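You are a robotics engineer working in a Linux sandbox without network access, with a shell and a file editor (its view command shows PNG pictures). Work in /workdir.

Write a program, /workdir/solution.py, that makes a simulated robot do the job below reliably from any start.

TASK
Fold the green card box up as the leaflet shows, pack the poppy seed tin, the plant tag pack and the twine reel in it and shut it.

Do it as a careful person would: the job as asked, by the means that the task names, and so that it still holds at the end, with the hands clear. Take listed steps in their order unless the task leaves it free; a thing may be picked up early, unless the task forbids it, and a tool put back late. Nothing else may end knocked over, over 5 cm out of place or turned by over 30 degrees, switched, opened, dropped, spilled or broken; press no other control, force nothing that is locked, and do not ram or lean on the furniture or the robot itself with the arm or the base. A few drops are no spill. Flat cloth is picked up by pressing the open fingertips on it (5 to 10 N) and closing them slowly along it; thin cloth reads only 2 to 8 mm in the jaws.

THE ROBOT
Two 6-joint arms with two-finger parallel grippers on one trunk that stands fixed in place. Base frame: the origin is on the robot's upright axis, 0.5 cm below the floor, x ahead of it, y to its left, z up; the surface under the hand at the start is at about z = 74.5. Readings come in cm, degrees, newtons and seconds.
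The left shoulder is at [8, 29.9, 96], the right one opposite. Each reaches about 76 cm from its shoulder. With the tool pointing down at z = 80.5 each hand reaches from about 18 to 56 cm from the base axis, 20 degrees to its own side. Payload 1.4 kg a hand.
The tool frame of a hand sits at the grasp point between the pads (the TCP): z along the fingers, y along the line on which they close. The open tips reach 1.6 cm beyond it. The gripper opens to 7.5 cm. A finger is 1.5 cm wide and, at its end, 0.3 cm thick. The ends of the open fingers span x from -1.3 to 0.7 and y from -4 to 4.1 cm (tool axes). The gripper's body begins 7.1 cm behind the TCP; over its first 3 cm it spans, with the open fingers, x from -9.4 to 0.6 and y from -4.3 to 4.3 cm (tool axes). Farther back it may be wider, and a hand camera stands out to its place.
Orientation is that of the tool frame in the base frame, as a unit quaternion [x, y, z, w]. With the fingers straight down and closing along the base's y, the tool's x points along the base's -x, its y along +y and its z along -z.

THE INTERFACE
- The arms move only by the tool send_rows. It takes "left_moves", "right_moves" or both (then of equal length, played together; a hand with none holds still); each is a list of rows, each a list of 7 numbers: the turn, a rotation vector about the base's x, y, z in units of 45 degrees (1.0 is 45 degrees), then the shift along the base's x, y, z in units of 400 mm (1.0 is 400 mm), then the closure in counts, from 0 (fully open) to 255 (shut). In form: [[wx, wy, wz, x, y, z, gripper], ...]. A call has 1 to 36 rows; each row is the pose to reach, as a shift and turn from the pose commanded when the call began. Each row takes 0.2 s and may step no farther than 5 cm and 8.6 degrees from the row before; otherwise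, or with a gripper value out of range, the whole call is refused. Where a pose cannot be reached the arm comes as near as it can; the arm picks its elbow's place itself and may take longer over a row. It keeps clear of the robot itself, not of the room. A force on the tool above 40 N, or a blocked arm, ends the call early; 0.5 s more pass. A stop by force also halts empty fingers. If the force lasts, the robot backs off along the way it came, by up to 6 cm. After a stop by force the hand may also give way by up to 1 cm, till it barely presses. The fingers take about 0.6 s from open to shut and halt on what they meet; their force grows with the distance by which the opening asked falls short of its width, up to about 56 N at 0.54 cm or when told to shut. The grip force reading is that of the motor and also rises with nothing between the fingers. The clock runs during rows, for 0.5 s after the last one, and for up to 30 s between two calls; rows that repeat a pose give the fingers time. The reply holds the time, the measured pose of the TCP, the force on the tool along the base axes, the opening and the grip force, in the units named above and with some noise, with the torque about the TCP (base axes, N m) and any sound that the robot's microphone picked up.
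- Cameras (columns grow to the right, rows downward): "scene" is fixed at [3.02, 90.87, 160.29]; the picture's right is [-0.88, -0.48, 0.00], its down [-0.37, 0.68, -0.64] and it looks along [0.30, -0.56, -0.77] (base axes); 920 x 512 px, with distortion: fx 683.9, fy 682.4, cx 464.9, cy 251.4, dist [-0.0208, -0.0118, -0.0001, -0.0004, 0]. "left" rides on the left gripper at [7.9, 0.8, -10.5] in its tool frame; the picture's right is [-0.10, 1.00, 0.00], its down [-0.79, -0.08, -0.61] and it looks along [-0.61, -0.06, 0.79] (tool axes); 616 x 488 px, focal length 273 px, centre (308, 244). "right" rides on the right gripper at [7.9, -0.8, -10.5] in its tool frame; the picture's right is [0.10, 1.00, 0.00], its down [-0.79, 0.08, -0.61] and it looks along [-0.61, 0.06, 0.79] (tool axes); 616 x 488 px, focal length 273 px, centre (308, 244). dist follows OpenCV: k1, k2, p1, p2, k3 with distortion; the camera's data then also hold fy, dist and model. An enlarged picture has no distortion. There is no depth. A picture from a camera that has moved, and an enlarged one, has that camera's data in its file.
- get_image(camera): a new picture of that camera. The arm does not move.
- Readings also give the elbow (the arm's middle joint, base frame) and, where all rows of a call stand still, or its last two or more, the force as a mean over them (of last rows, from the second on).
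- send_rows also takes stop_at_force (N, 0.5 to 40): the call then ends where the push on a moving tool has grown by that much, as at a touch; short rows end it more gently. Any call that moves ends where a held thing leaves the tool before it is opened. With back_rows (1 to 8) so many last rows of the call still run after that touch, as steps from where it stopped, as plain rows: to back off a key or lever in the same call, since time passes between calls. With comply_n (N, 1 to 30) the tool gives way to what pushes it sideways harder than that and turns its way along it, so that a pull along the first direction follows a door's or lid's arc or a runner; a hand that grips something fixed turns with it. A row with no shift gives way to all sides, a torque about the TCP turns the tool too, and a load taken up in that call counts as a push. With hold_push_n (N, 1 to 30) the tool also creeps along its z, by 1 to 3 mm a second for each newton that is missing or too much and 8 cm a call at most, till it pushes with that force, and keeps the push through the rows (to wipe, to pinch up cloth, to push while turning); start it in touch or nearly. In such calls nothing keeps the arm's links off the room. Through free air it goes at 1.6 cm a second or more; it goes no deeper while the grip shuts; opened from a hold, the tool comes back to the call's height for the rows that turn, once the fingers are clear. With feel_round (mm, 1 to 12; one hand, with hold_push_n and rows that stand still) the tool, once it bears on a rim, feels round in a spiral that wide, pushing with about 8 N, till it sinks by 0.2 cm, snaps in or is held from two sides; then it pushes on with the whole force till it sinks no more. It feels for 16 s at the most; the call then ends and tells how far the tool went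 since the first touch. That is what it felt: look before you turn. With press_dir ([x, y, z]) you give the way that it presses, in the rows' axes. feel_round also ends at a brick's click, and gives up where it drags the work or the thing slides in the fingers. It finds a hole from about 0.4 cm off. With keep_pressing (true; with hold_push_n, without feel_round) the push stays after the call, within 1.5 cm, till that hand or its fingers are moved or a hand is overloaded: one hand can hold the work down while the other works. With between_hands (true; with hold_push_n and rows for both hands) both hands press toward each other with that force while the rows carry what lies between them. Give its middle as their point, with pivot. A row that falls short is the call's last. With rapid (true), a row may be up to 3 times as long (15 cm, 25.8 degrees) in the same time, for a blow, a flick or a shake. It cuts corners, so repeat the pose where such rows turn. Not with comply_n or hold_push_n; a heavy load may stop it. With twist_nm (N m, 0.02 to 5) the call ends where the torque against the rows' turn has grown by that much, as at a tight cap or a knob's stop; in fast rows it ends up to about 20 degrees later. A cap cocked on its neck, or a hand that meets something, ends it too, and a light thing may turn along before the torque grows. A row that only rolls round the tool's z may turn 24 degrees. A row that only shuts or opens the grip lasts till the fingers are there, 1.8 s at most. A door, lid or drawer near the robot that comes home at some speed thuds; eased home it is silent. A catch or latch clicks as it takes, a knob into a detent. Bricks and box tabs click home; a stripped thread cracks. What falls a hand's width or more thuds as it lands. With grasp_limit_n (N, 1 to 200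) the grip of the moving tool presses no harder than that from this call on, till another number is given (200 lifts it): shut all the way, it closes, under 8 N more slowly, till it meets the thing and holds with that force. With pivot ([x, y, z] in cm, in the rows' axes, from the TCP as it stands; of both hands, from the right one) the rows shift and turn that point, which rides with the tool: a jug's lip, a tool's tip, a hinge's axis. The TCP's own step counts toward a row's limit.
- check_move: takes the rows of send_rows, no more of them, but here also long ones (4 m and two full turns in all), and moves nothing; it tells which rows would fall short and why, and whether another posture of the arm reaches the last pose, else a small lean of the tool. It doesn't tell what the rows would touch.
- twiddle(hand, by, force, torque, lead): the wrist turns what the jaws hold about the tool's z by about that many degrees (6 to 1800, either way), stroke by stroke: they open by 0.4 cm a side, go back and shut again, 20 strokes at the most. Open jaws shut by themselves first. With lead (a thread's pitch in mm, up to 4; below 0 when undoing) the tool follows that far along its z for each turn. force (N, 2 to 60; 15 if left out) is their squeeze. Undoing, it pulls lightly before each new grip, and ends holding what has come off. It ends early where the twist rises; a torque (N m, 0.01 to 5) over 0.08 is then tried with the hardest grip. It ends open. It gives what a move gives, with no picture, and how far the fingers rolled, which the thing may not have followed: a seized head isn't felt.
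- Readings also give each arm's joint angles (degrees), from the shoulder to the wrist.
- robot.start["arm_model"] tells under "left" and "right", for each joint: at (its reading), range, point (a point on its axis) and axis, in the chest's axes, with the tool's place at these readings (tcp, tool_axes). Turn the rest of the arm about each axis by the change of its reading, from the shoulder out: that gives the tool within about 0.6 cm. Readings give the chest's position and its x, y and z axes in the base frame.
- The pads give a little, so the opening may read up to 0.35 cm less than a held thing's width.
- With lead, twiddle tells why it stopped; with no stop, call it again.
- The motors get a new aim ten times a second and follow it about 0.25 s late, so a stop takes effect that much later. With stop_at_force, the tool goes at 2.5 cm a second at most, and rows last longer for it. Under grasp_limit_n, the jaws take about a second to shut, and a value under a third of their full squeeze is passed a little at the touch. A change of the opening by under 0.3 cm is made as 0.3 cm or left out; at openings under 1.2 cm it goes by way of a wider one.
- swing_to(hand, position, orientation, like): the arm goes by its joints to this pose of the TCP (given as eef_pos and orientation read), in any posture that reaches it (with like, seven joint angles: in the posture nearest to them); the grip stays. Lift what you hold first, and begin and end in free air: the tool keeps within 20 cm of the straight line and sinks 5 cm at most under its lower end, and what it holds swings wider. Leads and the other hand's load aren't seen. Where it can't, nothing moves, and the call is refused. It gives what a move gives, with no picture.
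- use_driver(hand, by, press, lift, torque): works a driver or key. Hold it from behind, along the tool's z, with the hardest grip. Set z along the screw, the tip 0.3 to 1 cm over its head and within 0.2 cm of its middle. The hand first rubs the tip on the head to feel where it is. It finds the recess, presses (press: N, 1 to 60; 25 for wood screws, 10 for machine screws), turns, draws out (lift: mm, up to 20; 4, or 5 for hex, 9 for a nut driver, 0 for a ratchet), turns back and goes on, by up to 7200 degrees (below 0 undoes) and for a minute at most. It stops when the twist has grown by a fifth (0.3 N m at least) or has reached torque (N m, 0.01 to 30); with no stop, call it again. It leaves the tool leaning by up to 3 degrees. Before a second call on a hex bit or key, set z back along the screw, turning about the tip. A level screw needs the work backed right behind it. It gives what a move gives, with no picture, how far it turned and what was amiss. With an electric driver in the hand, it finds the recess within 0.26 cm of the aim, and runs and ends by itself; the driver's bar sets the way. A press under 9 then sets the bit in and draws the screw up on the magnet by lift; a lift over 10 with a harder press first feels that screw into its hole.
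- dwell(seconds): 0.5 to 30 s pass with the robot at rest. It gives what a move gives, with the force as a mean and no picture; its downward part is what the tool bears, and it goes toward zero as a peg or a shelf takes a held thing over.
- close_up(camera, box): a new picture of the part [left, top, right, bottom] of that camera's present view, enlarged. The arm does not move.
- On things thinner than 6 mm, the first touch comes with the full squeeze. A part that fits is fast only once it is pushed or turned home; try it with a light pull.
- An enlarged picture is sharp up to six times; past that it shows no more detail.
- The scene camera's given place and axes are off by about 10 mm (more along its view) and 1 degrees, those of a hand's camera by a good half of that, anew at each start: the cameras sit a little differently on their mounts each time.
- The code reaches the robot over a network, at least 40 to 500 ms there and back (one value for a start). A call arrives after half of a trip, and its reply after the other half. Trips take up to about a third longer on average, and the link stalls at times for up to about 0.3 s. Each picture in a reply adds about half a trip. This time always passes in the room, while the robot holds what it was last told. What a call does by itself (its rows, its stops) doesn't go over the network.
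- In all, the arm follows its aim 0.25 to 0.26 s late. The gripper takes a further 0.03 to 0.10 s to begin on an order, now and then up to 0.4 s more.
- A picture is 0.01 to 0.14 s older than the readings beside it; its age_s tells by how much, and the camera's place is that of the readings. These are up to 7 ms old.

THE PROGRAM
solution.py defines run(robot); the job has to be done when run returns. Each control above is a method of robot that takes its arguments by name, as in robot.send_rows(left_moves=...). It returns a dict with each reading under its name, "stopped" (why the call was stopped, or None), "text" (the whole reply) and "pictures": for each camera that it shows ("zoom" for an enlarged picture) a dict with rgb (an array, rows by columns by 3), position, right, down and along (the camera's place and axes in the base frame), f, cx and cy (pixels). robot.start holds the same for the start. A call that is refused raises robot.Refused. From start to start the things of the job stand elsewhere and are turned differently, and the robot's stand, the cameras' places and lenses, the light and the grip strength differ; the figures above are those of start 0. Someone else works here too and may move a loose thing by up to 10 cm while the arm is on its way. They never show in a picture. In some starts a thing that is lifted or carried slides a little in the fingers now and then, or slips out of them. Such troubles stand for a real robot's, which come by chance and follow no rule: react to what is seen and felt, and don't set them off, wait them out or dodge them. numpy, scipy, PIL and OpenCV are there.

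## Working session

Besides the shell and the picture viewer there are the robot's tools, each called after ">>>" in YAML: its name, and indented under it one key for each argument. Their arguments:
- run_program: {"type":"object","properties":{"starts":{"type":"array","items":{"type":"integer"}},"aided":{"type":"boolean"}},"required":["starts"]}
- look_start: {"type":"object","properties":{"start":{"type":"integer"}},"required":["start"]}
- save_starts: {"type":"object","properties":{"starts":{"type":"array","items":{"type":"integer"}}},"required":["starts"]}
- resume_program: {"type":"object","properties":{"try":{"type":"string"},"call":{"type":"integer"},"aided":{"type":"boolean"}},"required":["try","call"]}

Start 0 reads:
time_s: 0.0
left_eef_pos: [34.89, 27.8, 95.48]
left_orientation: [0.001, 1.0, 0.003, -0.001]
left_ft_force: [0.6, 0.3, 0.4]
left_moment: [-0.01, 0.0, 0.01]
left_opening: 7.49
left_gripper_force: 0.1
left_joint angles: [4.0, 13.7, 0.0, 94.9, 71.4, 90.3, 3.8]
left_elbow: [14.18, 29.41, 121.61]
right_eef_pos: [26.6, -4.23, 95.58]
right_orientation: [-0.008, 1.0, 0.003, -0.005]
right_ft_force: [0.2, -0.6, 0.1]
right_moment: [0.0, 0.02, -0.03]
right_opening: 7.49
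right_gripper_force: 0.0
right_joint angles: [45.6, 19.5, 0.0, 87.3, 73.3, 89.3, 44.8]
right_elbow: [13.59, -22.3, 120.9]
chest position: [0.01, -0.01, 96.0]
chest axes: [[1.0, 0.0003, 0.0], [-0.0003, 1.0, 0.0], [0.0, 0.0, 1.0]]
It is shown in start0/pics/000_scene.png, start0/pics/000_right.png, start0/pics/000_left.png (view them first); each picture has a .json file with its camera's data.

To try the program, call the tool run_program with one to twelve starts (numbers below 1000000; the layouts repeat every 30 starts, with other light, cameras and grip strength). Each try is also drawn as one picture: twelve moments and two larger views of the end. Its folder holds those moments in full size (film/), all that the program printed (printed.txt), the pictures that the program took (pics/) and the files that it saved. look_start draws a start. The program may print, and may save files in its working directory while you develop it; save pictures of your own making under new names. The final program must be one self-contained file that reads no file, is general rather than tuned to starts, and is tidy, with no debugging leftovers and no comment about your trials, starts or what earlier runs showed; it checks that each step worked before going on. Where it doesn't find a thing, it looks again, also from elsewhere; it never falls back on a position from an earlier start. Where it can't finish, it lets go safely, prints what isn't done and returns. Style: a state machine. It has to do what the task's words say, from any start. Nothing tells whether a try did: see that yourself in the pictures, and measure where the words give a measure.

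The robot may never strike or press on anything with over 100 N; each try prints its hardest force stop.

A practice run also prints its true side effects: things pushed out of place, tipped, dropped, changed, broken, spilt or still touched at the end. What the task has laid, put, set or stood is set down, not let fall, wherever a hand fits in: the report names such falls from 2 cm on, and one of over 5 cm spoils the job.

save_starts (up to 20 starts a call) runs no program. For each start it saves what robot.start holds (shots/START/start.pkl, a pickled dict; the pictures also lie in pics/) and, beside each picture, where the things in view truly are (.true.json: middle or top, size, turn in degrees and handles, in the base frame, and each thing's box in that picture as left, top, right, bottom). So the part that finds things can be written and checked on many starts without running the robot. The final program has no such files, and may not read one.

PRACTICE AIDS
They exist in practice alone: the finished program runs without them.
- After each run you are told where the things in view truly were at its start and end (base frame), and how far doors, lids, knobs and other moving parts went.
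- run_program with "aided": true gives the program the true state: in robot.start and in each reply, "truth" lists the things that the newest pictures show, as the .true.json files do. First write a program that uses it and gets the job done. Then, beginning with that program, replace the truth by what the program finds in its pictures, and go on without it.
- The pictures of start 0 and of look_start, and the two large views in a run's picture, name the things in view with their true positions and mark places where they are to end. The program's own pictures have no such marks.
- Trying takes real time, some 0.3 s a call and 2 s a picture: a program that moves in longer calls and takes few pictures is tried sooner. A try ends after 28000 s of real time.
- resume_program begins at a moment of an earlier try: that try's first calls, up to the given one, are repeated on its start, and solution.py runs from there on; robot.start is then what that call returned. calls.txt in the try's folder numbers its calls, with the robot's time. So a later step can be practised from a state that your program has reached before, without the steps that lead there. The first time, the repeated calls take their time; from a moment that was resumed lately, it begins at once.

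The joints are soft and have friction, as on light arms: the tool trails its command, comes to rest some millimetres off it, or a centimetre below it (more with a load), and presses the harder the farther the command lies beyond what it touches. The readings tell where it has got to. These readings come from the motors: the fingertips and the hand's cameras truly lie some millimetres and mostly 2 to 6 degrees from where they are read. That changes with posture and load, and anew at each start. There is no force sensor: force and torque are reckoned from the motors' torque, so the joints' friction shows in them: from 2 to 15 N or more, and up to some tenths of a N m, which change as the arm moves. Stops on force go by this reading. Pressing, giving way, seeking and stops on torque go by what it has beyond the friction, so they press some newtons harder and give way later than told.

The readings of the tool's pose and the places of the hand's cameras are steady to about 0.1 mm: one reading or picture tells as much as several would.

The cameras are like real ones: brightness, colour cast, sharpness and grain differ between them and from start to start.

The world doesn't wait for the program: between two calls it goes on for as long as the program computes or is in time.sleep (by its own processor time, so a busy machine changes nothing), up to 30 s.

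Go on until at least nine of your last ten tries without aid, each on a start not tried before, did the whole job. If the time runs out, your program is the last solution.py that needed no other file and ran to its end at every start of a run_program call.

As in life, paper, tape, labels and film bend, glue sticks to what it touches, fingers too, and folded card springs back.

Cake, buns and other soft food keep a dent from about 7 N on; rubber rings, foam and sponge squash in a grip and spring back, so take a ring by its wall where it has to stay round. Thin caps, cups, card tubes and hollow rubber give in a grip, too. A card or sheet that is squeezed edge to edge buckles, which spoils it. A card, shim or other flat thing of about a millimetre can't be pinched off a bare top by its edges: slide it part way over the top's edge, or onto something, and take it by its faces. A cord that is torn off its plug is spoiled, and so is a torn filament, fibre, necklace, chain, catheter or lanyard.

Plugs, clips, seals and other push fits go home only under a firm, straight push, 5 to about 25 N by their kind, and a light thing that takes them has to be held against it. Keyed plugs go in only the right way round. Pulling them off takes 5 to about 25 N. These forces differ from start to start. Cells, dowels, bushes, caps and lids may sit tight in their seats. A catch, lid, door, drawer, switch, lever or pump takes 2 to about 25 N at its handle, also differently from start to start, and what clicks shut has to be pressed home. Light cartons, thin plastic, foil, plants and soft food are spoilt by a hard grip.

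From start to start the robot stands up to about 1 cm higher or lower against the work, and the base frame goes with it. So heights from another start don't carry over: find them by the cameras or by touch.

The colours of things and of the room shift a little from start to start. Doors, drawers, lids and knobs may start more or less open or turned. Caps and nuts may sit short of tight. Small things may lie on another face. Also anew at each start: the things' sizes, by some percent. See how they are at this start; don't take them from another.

```bash
cd /workdir; ls -laR . | head -50; cat start0/pics/*.json; nproc; free -g; python3 -V
```

```text
.:
total 16
drwxr-xr-x  4 agent agent 4096 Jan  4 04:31 .
drwxr-xr-x 22 root  root  4096 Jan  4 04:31 ..
drwxr-xr-x  2 agent agent 4096 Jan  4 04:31 pics
drwxr-xr-x  3 agent agent 4096 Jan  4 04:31 start0

./pics:
total 8
drwxr-xr-x 2 agent agent 4096 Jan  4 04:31 .
drwxr-xr-x 4 agent agent 4096 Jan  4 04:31 ..

./start0:
total 12
drwxr-xr-x 3 agent agent 4096 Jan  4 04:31 .
drwxr-xr-x 4 agent agent 4096 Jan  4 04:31 ..
drwxr-xr-x 2 agent agent 4096 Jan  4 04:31 pics

./start0/pics:
total 1536
drwxr-xr-x 2 agent agent   4096 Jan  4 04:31 .
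drwxr-xr-x 3 agent agent   4096 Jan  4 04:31 ..
-rw-r--r-- 1 agent agent    196 Jan  1  1970 000_left.json
-rw-r--r-- 1 agent agent 430891 Jan  1  1970 000_left.png
-rw-r--r-- 1 agent agent    196 Jan  1  1970 000_right.json
-rw-r--r-- 1 agent agent 480404 Jan  1  1970 000_right.png
-rw-r--r-- 1 agent agent    276 Jan  1  1970 000_scene.json
-rw-r--r-- 1 agent agent 632743 Jan  1  1970 000_scene.png
{"position": [26.97, 28.58, 105.86], "right": [0.101, 0.9949, 0.0052], "down": [0.7879, -0.0832, 0.6102], "along": [0.6075, -0.0577, -0.7922], "f": 272.7, "cx": 308.0, "cy": 244.0, "age_s": 0.087}{"position": [18.81, -5.16, 106.06], "right": [-0.1111, 0.9937, 0.0079], "down": [0.7924, 0.0838, 0.6042], "along": [0.5998, 0.0734, -0.7968], "f": 272.7, "cx": 308.0, "cy": 244.0, "age_s": 0.084}{"position": [3.02, 90.87, 160.29], "right": [-0.8799, -0.4751, 0.0], "down": [-0.3661, 0.6779, -0.6375], "along": [0.3029, -0.561, -0.7704], "f": 683.9, "cx": 464.9, "cy": 251.4, "fy": 682.4, "dist": [-0.0208, -0.0118, -0.0001, -0.0004, 0], "model": "radial", "age_s": 0.082}2
               total        used        free      shared  buff/cache   available
Mem:               3           0           3           0           0           3
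Swap:              0           0           0
Python 3.13.15
```

View /workdir/start0/pics/000_scene.png

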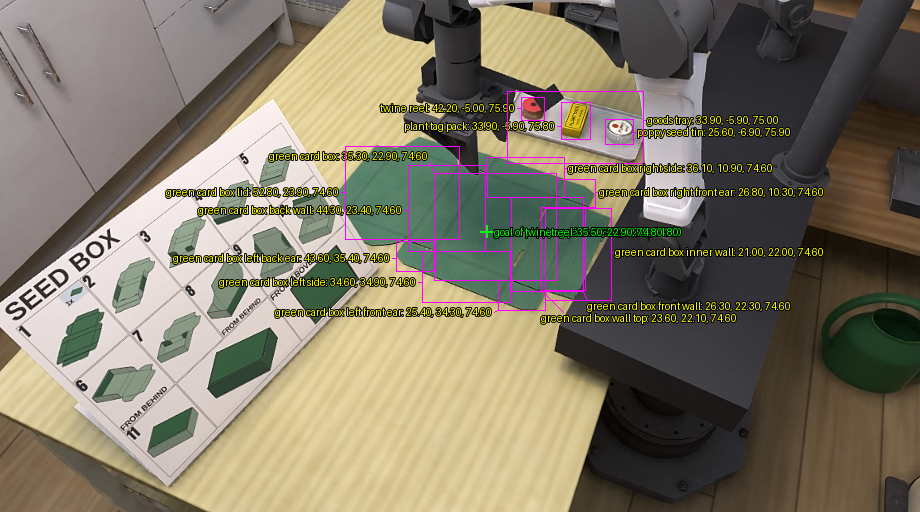

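View /workdir/start0/pics/000_right.png

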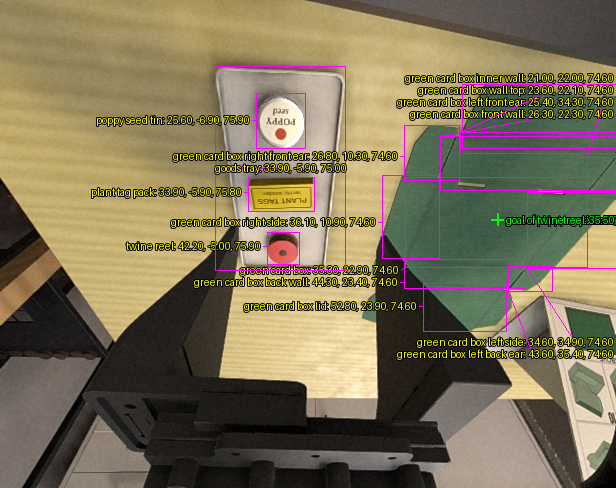

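View /workdir/start0/pics/000_left.png

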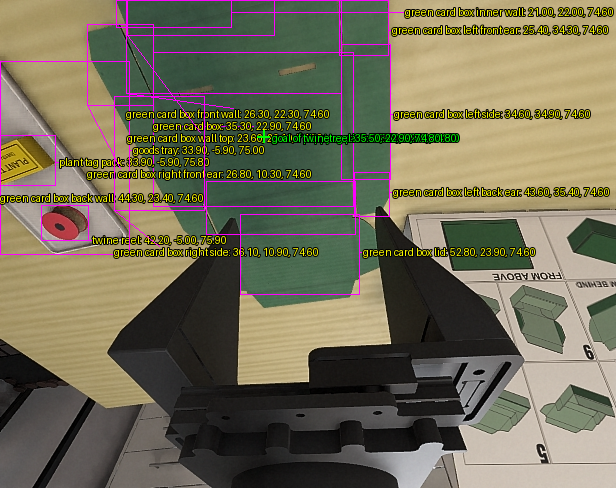

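>>> save_starts:
  starts: [0,1,2,3,4,5,6,7,8,9,10,11,12,13,14,15,16,17,18,19]

```text
shots/0: start.pkl, pics/000_scene.true.json, pics/000_right.true.json, pics/000_left.true.json
shots/1: start.pkl, pics/000_scene.true.json, pics/000_right.true.json, pics/000_left.true.json
shots/2: start.pkl, pics/000_scene.true.json, pics/000_right.true.json, pics/000_left.true.json
shots/3: start.pkl, pics/000_scene.true.json, pics/000_right.true.json, pics/000_left.true.json
shots/4: start.pkl, pics/000_scene.true.json, pics/000_right.true.json, pics/000_left.true.json
shots/5: start.pkl, pics/000_scene.true.json, pics/000_right.true.json, pics/000_left.true.json
shots/6: start.pkl, pics/000_scene.true.json, pics/000_right.true.json, pics/000_left.true.json
shots/7: start.pkl, pics/000_scene.true.json, pics/000_right.true.json, pics/000_left.true.json
shots/8: start.pkl, pics/000_scene.true.json, pics/000_right.true.json, pics/000_left.true.json
shots/9: start.pkl, pics/000_scene.true.json, pics/000_right.true.json, pics/000_left.true.json
shots/10: start.pkl, pics/000_scene.true.json, pics/000_right.true.json, pics/000_left.true.json
shots/11: start.pkl, pics/000_scene.true.json, pics/000_right.true.json, pics/000_left.true.json
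shots/12: start.pkl, pics/000_scene.true.json, pics/000_right.true.json, pics/000_left.true.json
shots/13: start.pkl, pics/000_scene.true.json, pics/000_right.true.json, pics/000_left.true.json
shots/14: start.pkl, pics/000_scene.true.json, pics/000_right.true.json, pics/000_left.true.json
shots/15: start.pkl, pics/000_scene.true.json, pics/000_right.true.json, pics/000_left.true.json
shots/16: start.pkl, pics/000_scene.true.json, pics/000_right.true.json, pics/000_left.true.json
shots/17: start.pkl, pics/000_scene.true.json, pics/000_right.true.json, pics/000_left.true.json
shots/18: start.pkl, pics/000_scene.true.json, pics/000_right.true.json, pics/000_left.true.json
shots/19: start.pkl, pics/000_scene.true.json, pics/000_right.true.json, pics/000_left.true.json
```

```bash
cd /workdir; ls -R shots | head -40; cat shots/0/pics/*scene.true.json; python3 -c "
import pickle
d=pickle.load(open('shots/0/start.pkl','rb'))
for k,v in d.items():
    if k=='pictures':
        for c,p in v.items(): print(c,{a:(b if a!='rgb' else b.shape) for a,b in p.items()})
    else: print(k,repr(v))
"; pip list 2>/dev/null
```

```text
shots:
0
1
10
11
12
13
14
15
16
17
18
19
2
3
4
5
6
7
8
9

shots/0:
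pics
start.pkl

shots/0/pics:
000_left.json
000_left.png
000_left.true.json
000_right.json
000_right.png
000_right.true.json
000_scene.json
000_scene.png
000_scene.true.json

shots/1:
pics
start.pkl
{"time_s": 0.0, "things": [{"name": "green card box", "centre": [35.3, 22.9, 74.6], "size": [19.3, 13.3, 0.3], "yaw": -87.0, "tilt": 0, "foot_top_z": [74.5, 74.8], "box": [434, 173, 556, 280]}, {"name": "poppy seed tin", "centre": [25.6, -6.9, 75.9], "size": [4.9, 4.9, 2.0], "yaw": -83.0, "tilt": 0, "foot_top_z": [74.9, 76.9], "box": [605, 119, 633, 144]}, {"name": "green card box inside", "top": [35.5, 22.9, 74.8], "size": [16.6, 9.6], "yaw": -87.0}, {"name": "plant tag pack", "centre": [33.9, -5.9, 75.8], "size": [7.6, 3.4, 1.9], "yaw": -79.0, "tilt": 0, "foot_top_z": [74.9, 76.8], "box": [561, 102, 590, 139]}, {"name": "twine reel", "centre": [42.2, -5.0, 75.9], "size": [4.2, 4.2, 2.1], "yaw": -83.0, "tilt": 0, "foot_top_z": [74.9, 76.9], "box": [521, 97, 544, 120]}, {"name": "green card box left side", "centre": [34.6, 34.9, 74.6], "moves": "turns", "axis": [1.0, 0.06, 0.0], "pivot": [34.8, 32.5, 74.6], "now": 0.0, "shut_open": [90.0, 0.0], "box": [422, 251, 510, 302]}, {"name": "goods tray", "centre": [33.9, -5.9, 75.0], "size": [12.4, 25.6, 1.1], "yaw": -83.0, "tilt": 0, "foot_top_z": [74.5, 75.6], "box": [507, 91, 643, 163]}, {"name": "green card box front wall", "centre": [26.3, 22.3, 74.6], "moves": "turns", "axis": [-0.06, 1.0, 0.0], "pivot": [28.7, 22.5, 74.6], "now": -0.0, "shut_open": [90.0, 0.0], "box": [511, 197, 583, 291]}, {"name": "green card box back wall", "centre": [44.3, 23.4, 74.6], "moves": "turns", "axis": [0.06, -1.0, 0.0], "pivot": [42.0, 23.3, 74.6], "now": -0.0, "shut_open": [90.0, 0.0], "box": [408, 165, 485, 251]}, {"name": "green card box left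 front ear", "centre": [25.4, 34.3, 74.6], "handles": [[23.2, 33.2, 74.6]], "moves": "turns", "axis": [-0.06, 1.0, 0.0], "pivot": [28.3, 34.5, 74.6], "now": -0.0, "shut_open": [90.0, 0.0], "box": [498, 280, 545, 310]}, {"name": "green card box left back ear", "centre": [43.6, 35.4, 74.6], "handles": [[45.6, 34.5, 74.6]], "moves": "turns", "axis": [0.06, -1.0, 0.0], "pivot": [40.9, 35.3, 74.6], "now": 0.0, "shut_open": [90.0, 0.0], "box": [396, 241, 435, 271]}, {"name": "green card box wall top", "centre": [23.6, 22.1, 74.6], "moves": "turns", "axis": [-0.06, 1.0, 0.0], "pivot": [24.0, 22.2, 74.6], "now": -0.0, "shut_open": [90.0, 0.0], "box": [541, 207, 585, 290]}, {"name": "green card box right front ear", "centre": [26.8, 10.3, 74.6], "handles": [[24.5, 10.6, 74.6]], "moves": "turns", "axis": [-0.06, 1.0, 0.0], "pivot": [29.8, 10.4, 74.6], "now": -0.0, "shut_open": [90.0, 0.0], "box": [556, 179, 595, 207]}, {"name": "green card box inner wall", "centre": [21.0, 22.0, 74.6], "handles": [[19.5, 21.9, 74.6]], "moves": "turns", "axis": [-0.06, 1.0, 0.0], "pivot": [23.3, 22.1, 74.6], "now": 0.0, "shut_open": [90.0, 0.0], "box": [545, 208, 611, 300]}, {"name": "green card box right side", "centre": [36.1, 10.9, 74.6], "moves": "turns", "axis": [-1.0, -0.06, 0.0], "pivot": [35.9, 13.2, 74.6], "now": 0.0, "shut_open": [90.0, 0.0], "box": [487, 157, 564, 197]}, {"name": "green card box lid", "centre": [52.8, 23.9, 74.6], "moves": "turns", "axis": [0.06, -1.0, 0.0], "pivot": [46.7, 23.5, 74.6], "now": -0.0, "shut_open": [90.0, 0.0], "box": [345, 146, 459, 239]}]}stopped None
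text 'time_s: 0.0\nleft_eef_pos: [34.89, 27.8, 95.48]\nleft_orientation: [0.001, 1.0, 0.003, -0.001]\nleft_ft_force: [0.6, 0.3, 0.4]\nleft_moment: [-0.01, 0.0, 0.01]\nleft_opening: 7.49\nleft_gripper_force: 0.1\nleft_joint angles: [4.0, 13.7, 0.0, 94.9, 71.4, 90.3, 3.8]\nleft_elbow: [14.18, 29.41, 121.61]\nright_eef_pos: [26.6, -4.23, 95.58]\nright_orientation: [-0.008, 1.0, 0.003, -0.005]\nright_ft_force: [0.2, -0.6, 0.1]\nright_moment: [0.0, 0.02, -0.03]\nright_opening: 7.49\nright_gripper_force: 0.0\nright_joint angles: [45.6, 19.5, 0.0, 87.3, 73.3, 89.3, 44.8]\nright_elbow: [13.59, -22.3, 120.9]\nchest position: [0.01, -0.01, 96.0]\nchest axes: [[1.0, 0.0003, 0.0], [-0.0003, 1.0, 0.0], [0.0, 0.0, 1.0]]'
time_s 0.0
left_eef_pos [34.89, 27.8, 95.48]
left_orientation [0.001, 1.0, 0.003, -0.001]
left_ft_force [0.6, 0.3, 0.4]
left_moment [-0.01, 0.0, 0.01]
left_opening 7.49
left_gripper_force 0.1
left_joint angles [4.0, 13.7, 0.0, 94.9, 71.4, 90.3, 3.8]
left_elbow [14.18, 29.41, 121.61]
right_eef_pos [26.6, -4.23, 95.58]
right_orientation [-0.008, 1.0, 0.003, -0.005]
right_ft_force [0.2, -0.6, 0.1]
right_moment [0.0, 0.02, -0.03]
right_opening 7.49
right_gripper_force 0.0
right_joint angles [45.6, 19.5, 0.0, 87.3, 73.3, 89.3, 44.8]
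right_elbow [13.59, -22.3, 120.9]
chest position [0.01, -0.01, 96.0]
chest axes [[1.0, 0.0003, 0.0], [-0.0003, 1.0, 0.0], [0.0, 0.0, 1.0]]
scene {'position': array([  3.02,  90.87, 160.29]), 'right': array([-0.8799, -0.4751,  0.    ]), 'down': array([-0.3661,  0.6779, -0.6375]), 'along': array([ 0.3029, -0.561 , -0.7704]), 'f': 683.9, 'cx': 464.9, 'cy': 251.4, 'fy': 682.4, 'dist': array([-0.0208, -0.0118, -0.0001, -0.0004,  0.    ]), 'model': 'radial', 'age_s': 0.082, 'rgb': (512, 920, 3)}
right {'position': array([ 18.81,  -5.16, 106.06]), 'right': array([-0.1111,  0.9937,  0.0079]), 'down': array([0.7924, 0.0838, 0.6042]), 'along': array([ 0.5998,  0.0734, -0.7968]), 'f': 272.7, 'cx': 308.0, 'cy': 244.0, 'age_s': 0.084, 'rgb': (488, 616, 3)}
left {'position': array([ 26.97,  28.58, 105.86]), 'right': array([0.101 , 0.9949, 0.0052]), 'down': array([ 0.7879, -0.0832,  0.6102]), 'along': array([ 0.6075, -0.0577, -0.7922]), 'f': 272.7, 'cx': 308.0, 'cy': 244.0, 'age_s': 0.087, 'rgb': (488, 616, 3)}
arm_model {'left': {'at': [3.96, 13.72, 0.0, 94.93, 71.42, 90.3, 3.82], 'range': [[-148.0, 173.0], [-88.0, 118.0], [0.0, 0.0], [2.0, 175.0], [-88.0, 88.0], [2.0, 178.0], [-118.0, 118.0]], 'point': [[6.0, 30.0, -4.09], [8.0, 29.86, 0.0], [8.0, 29.86, 0.0], [14.24, 29.43, 25.65], [39.31, 27.69, 23.5], [43.25, 27.42, 16.09], [39.3, 27.71, 12.57]], 'axis': [[0.0, 0.0, -1.0], [0.0691, 0.9976, 0.0], [0.0, 0.0, 0.0], [0.0691, 0.9976, 0.0], [0.0691, 0.9976, 0.0], [0.9976, -0.0691, -0.0012], [0.0009, -0.0053, 1.0]], 'slides': [False, False, False, False, False, False, False], 'tcp': [34.89, 27.79, -0.53], 'tool_axes': [[-1.0, 0.0025, 0.0009], [0.0025, 1.0, 0.0053], [-0.0009, 0.0053, -1.0]]}, 'right': {'at': [45.64, 19.49, 0.0, 87.29, 73.34, 89.33, 44.8], 'range': [[-148.0, 173.0], [-88.0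, 118.0], [0.0, 0.0], [2.0, 175.0], [-88.0, 88.0], [2.0, 178.0], [-118.0, 118.0]], 'point': [[6.0, -30.0, -4.09], [7.4, -28.57, 0.0], [7.4, -28.57, 0.0], [13.56, -22.27, 24.89], [31.17, -4.26, 23.56], [33.92, -1.45, 16.15], [31.12, -4.25, 12.63]], 'axis': [[0.0, 0.0, 1.0], [-0.715, 0.6991, 0.0], [0.0, 0.0, 0.0], [-0.715, 0.6991, 0.0], [-0.715, 0.6991, 0.0], [-0.6991, -0.715, 0.0021], [-0.0098, 0.0066, -0.9999]], 'slides': [False, False, False, False, False, False, False], 'tcp': [26.59, -4.23, -0.43], 'tool_axes': [[-0.9998, -0.0148, 0.0097], [-0.0148, 0.9999, 0.0068], [-0.0098, 0.0066, -0.9999]]}}
```

>>> save_starts:
  starts: [20,21,22,23,24,25,26,27,28,29,30,31,32,33,34,35,36,37,38,39]

```text
shots/20: start.pkl, pics/000_scene.true.json, pics/000_right.true.json, pics/000_left.true.json
shots/21: start.pkl, pics/000_scene.true.json, pics/000_right.true.json, pics/000_left.true.json
shots/22: start.pkl, pics/000_scene.true.json, pics/000_right.true.json, pics/000_left.true.json
shots/23: start.pkl, pics/000_scene.true.json, pics/000_right.true.json, pics/000_left.true.json
shots/24: start.pkl, pics/000_scene.true.json, pics/000_right.true.json, pics/000_left.true.json
shots/25: start.pkl, pics/000_scene.true.json, pics/000_right.true.json, pics/000_left.true.json
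shots/26: start.pkl, pics/000_scene.true.json, pics/000_right.true.json, pics/000_left.true.json
shots/27: start.pkl, pics/000_scene.true.json, pics/000_right.true.json, pics/000_left.true.json
shots/28: start.pkl, pics/000_scene.true.json, pics/000_right.true.json, pics/000_left.true.json
shots/29: start.pkl, pics/000_scene.true.json, pics/000_right.true.json, pics/000_left.true.json
shots/30: start.pkl, pics/000_scene.true.json, pics/000_right.true.json, pics/000_left.true.json
shots/31: start.pkl, pics/000_scene.true.json, pics/000_right.true.json, pics/000_left.true.json
shots/32: start.pkl, pics/000_scene.true.json, pics/000_right.true.json, pics/000_left.true.json
shots/33: start.pkl, pics/000_scene.true.json, pics/000_right.true.json, pics/000_left.true.json
shots/34: start.pkl, pics/000_scene.true.json, pics/000_right.true.json, pics/000_left.true.json
shots/35: start.pkl, pics/000_scene.true.json, pics/000_right.true.json, pics/000_left.true.json
shots/36: start.pkl, pics/000_scene.true.json, pics/000_right.true.json, pics/000_left.true.json
shots/37: start.pkl, pics/000_scene.true.json, pics/000_right.true.json, pics/000_left.true.json
shots/38: start.pkl, pics/000_scene.true.json, pics/000_right.true.json, pics/000_left.true.json
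shots/39: start.pkl, pics/000_scene.true.json, pics/000_right.true.json, pics/000_left.true.json
```

```bash
cd /workdir; cat > mont.py <<'E'
import sys, cv2, numpy as np
def montage(files, cols, out, scale=1.0, labels=None):
    ims=[cv2.imread(f) if isinstance(f,str) else f for f in files]
    h=max(i.shape[0] for i in ims); w=max(i.shape[1] for i in ims)
    rows=(len(ims)+cols-1)//cols
    M=np.zeros((rows*h,cols*w,3),np.uint8)
    for k,i in enumerate(ims):
        i=i.copy()
        if labels: cv2.putText(i,str(labels[k]),(5,25),0,0.8,(0,0,255),2)
        M[k//cols*h:k//cols*h+i.shape[0],k%cols*w:k%cols*w+i.shape[1]]=i
    if scale!=1: M=cv2.resize(M,None,fx=scale,fy=scale,interpolation=cv2.INTER_AREA)
    cv2.imwrite(out,M)
E
python3 -c "
from mont import *
montage([f'shots/{i}/pics/000_scene.png' for i in range(12)],3,'m.png',0.7,list(range(12)))
"
python3 - <<'E'
import json,pickle
for i in range(20):
    T={}
    for c in ['scene','left','right']:
        for t in json.load(open(f'shots/{i}/pics/000_{c}.true.json'))['things']: T[t['name']]=t
    d=pickle.load(open(f'shots/{i}/start.pkl','rb'))
    print(i, [ (k[:8],T[k]['centre'],T[k]['size'],T[k]['yaw']) for k in ['green card box','goods tray'] if k in T], d['left_eef_pos'], d['right_eef_pos'], d['pictures']['scene']['position'])
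    if i==0: print(T.keys())
E
```

```text
0 [('green ca', [35.3, 22.9, 74.6], [19.3, 13.3, 0.3], -87.0), ('goods tr', [33.9, -5.9, 75.0], [12.4, 25.6, 1.1], -83.0)] [34.89, 27.8, 95.48] [26.6, -4.23, 95.58] [  3.02  90.87 160.29]
dict_keys(['green card box', 'poppy seed tin', 'green card box inside', 'plant tag pack', 'twine reel', 'green card box left side', 'goods tray', 'green card box front wall', 'green card box back wall', 'green card box left front ear', 'green card box left back ear', 'green card box wall top', 'green card box right front ear', 'green card box inner wall', 'green card box right side', 'green card box lid'])
1 [('green ca', [48.8, 17.5, 73.6], [19.3, 13.3, 0.3], -85.0), ('goods tr', [49.4, -8.5, 74.0], [11.3, 25.1, 1.2], -85.0)] [27.98, 18.27, 100.14] [30.81, -12.97, 100.51] [ 23.3   33.83 182.71]
2 [('green ca', [40.4, 12.1, 75.1], [19.3, 13.3, 0.3], -95.0), ('goods tr', [31.8, -13.7, 75.5], [11.7, 26.6, 1.1], -96.0)] [31.78, 10.01, 96.18] [30.43, -13.48, 100.67] [ -9.86  90.83 138.08]
3 [('green ca', [39.2, 28.5, 75.0], [19.3, 13.3, 0.3], -19.0)] [28.74, 16.9, 102.03] [29.01, -42.53, 100.15] [ -7.49 130.21 164.25]
4 [('green ca', [45.6, 27.3, 73.5], [19.3, 13.3, 0.3], -94.0)] [36.93, 30.46, 94.3] [37.75, -43.82, 94.54] [ -3.2   91.79 159.28]
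5 [('green ca', [47.1, 33.2, 74.5], [19.3, 13.3, 0.3], 25.0)] [30.74, 24.97, 95.43] [30.09, -39.04, 95.16] [ 17.42  41.82 191.09]
6 [('green ca', [37.8, 21.5, 74.8], [19.3, 13.3, 0.3], -105.0), ('goods tr', [33.5, -8.8, 75.3], [11.2, 25.4, 1.1], -89.0)] [31.61, 23.78, 95.64] [26.26, -7.46, 98.55] [ 11.4   84.42 164.08]
7 [('green ca', [50.1, 26.8, 74.4], [19.3, 13.3, 0.3], -94.0)] [31.4, 23.72, 95.31] [29.32, -40.96, 94.96] [ 14.13 110.77 194.52]
8 [('green ca', [49.3, 24.3, 73.5], [19.3, 13.3, 0.3], -87.0)] [33.22, 21.39, 94.32] [29.36, -41.44, 97.01] [ 25.17 142.82 158.91]
9 [('green ca', [38.9, 20.1, 73.6], [19.3, 13.3, 0.3], -96.0), ('goods tr', [37.5, -9.4, 74.0], [11.8, 24.7, 1.2], -86.0)] [33.64, 20.81, 94.46] [25.63, -8.57, 100.63] [  6.98  44.86 179.31]
10 [('green ca', [40.0, 11.5, 73.4], [19.3, 13.3, 0.3], -95.0), ('goods tr', [36.4, -16.7, 73.9], [12.0, 26.7, 1.2], -86.0)] [31.29, 10.84, 97.29] [36.15, -15.23, 94.37] [ -6.8   82.04 151.1 ]
11 [('green ca', [40.2, 14.0, 73.9], [19.3, 13.3, 0.3], -86.0), ('goods tr', [40.5, -12.0, 74.3], [12.3, 24.9, 1.1], -86.0)] [36.64, 20.76, 94.87] [31.6, -10.13, 94.92] [  1.2   82.57 151.63]
12 [('green ca', [47.4, 20.6, 73.6], [19.3, 13.3, 0.3], -107.0), ('goods tr', [42.4, -9.4, 74.1], [12.1, 26.7, 1.2], -90.0)] [30.81, 12.26, 94.55] [35.73, -16.32, 94.53] [ 10.93  29.67 180.6 ]
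13 [('green ca', [48.3, 27.3, 74.4], [19.3, 13.3, 0.3], -101.0)] [30.76, 24.98, 99.14] [29.73, -40.9, 95.09] [ 16.94  45.12 186.31]
14 [('green ca', [44.4, 12.4, 73.2], [19.3, 13.3, 0.3], -91.0), ('goods tr', [42.7, -16.0, 73.7], [12.4, 27.6, 1.2], -86.0)] [29.65, 14.71, 100.87] [30.51, -13.72, 101.32] [ 16.36  22.3  182.64]
15 [('green ca', [44.6, 17.6, 73.7], [19.3, 13.3, 0.3], -99.0)] [28.88, 16.71, 101.67] [27.54, -43.9, 97.94] [  3.82  55.21 219.59]
16 [('green ca', [44.9, 21.7, 73.7], [19.3, 13.3, 0.3], -96.0), ('goods tr', [41.6, -6.2, 74.1], [12.3, 26.2, 1.2], -92.0)] [29.38, 15.93, 100.9] [25.89, -7.6, 100.48] [ 19.82 105.26 193.15]
17 [('green ca', [41.9, 22.7, 74.2], [19.3, 13.3, 0.3], -90.0)] [28.06, 18.07, 101.72] [35.41, -48.37, 95.25] [ 11.92 102.48 147.26]
18 [('green ca', [41.2, 8.8, 75.0], [19.3, 13.3, 0.3], -92.0), ('goods tr', [39.7, -19.0, 75.5], [12.3, 24.6, 1.3], -86.0)] [26.83, 5.1, 96.14] [32.63, -22.14, 95.95] [  8.95   9.69 219.14]
19 [('green ca', [34.8, 25.5, 74.8], [19.3, 13.3, 0.3], -97.0)] [34.92, 28.7, 95.57] [30.27, -38.73, 95.37] [-13.13 109.5  193.82]
```

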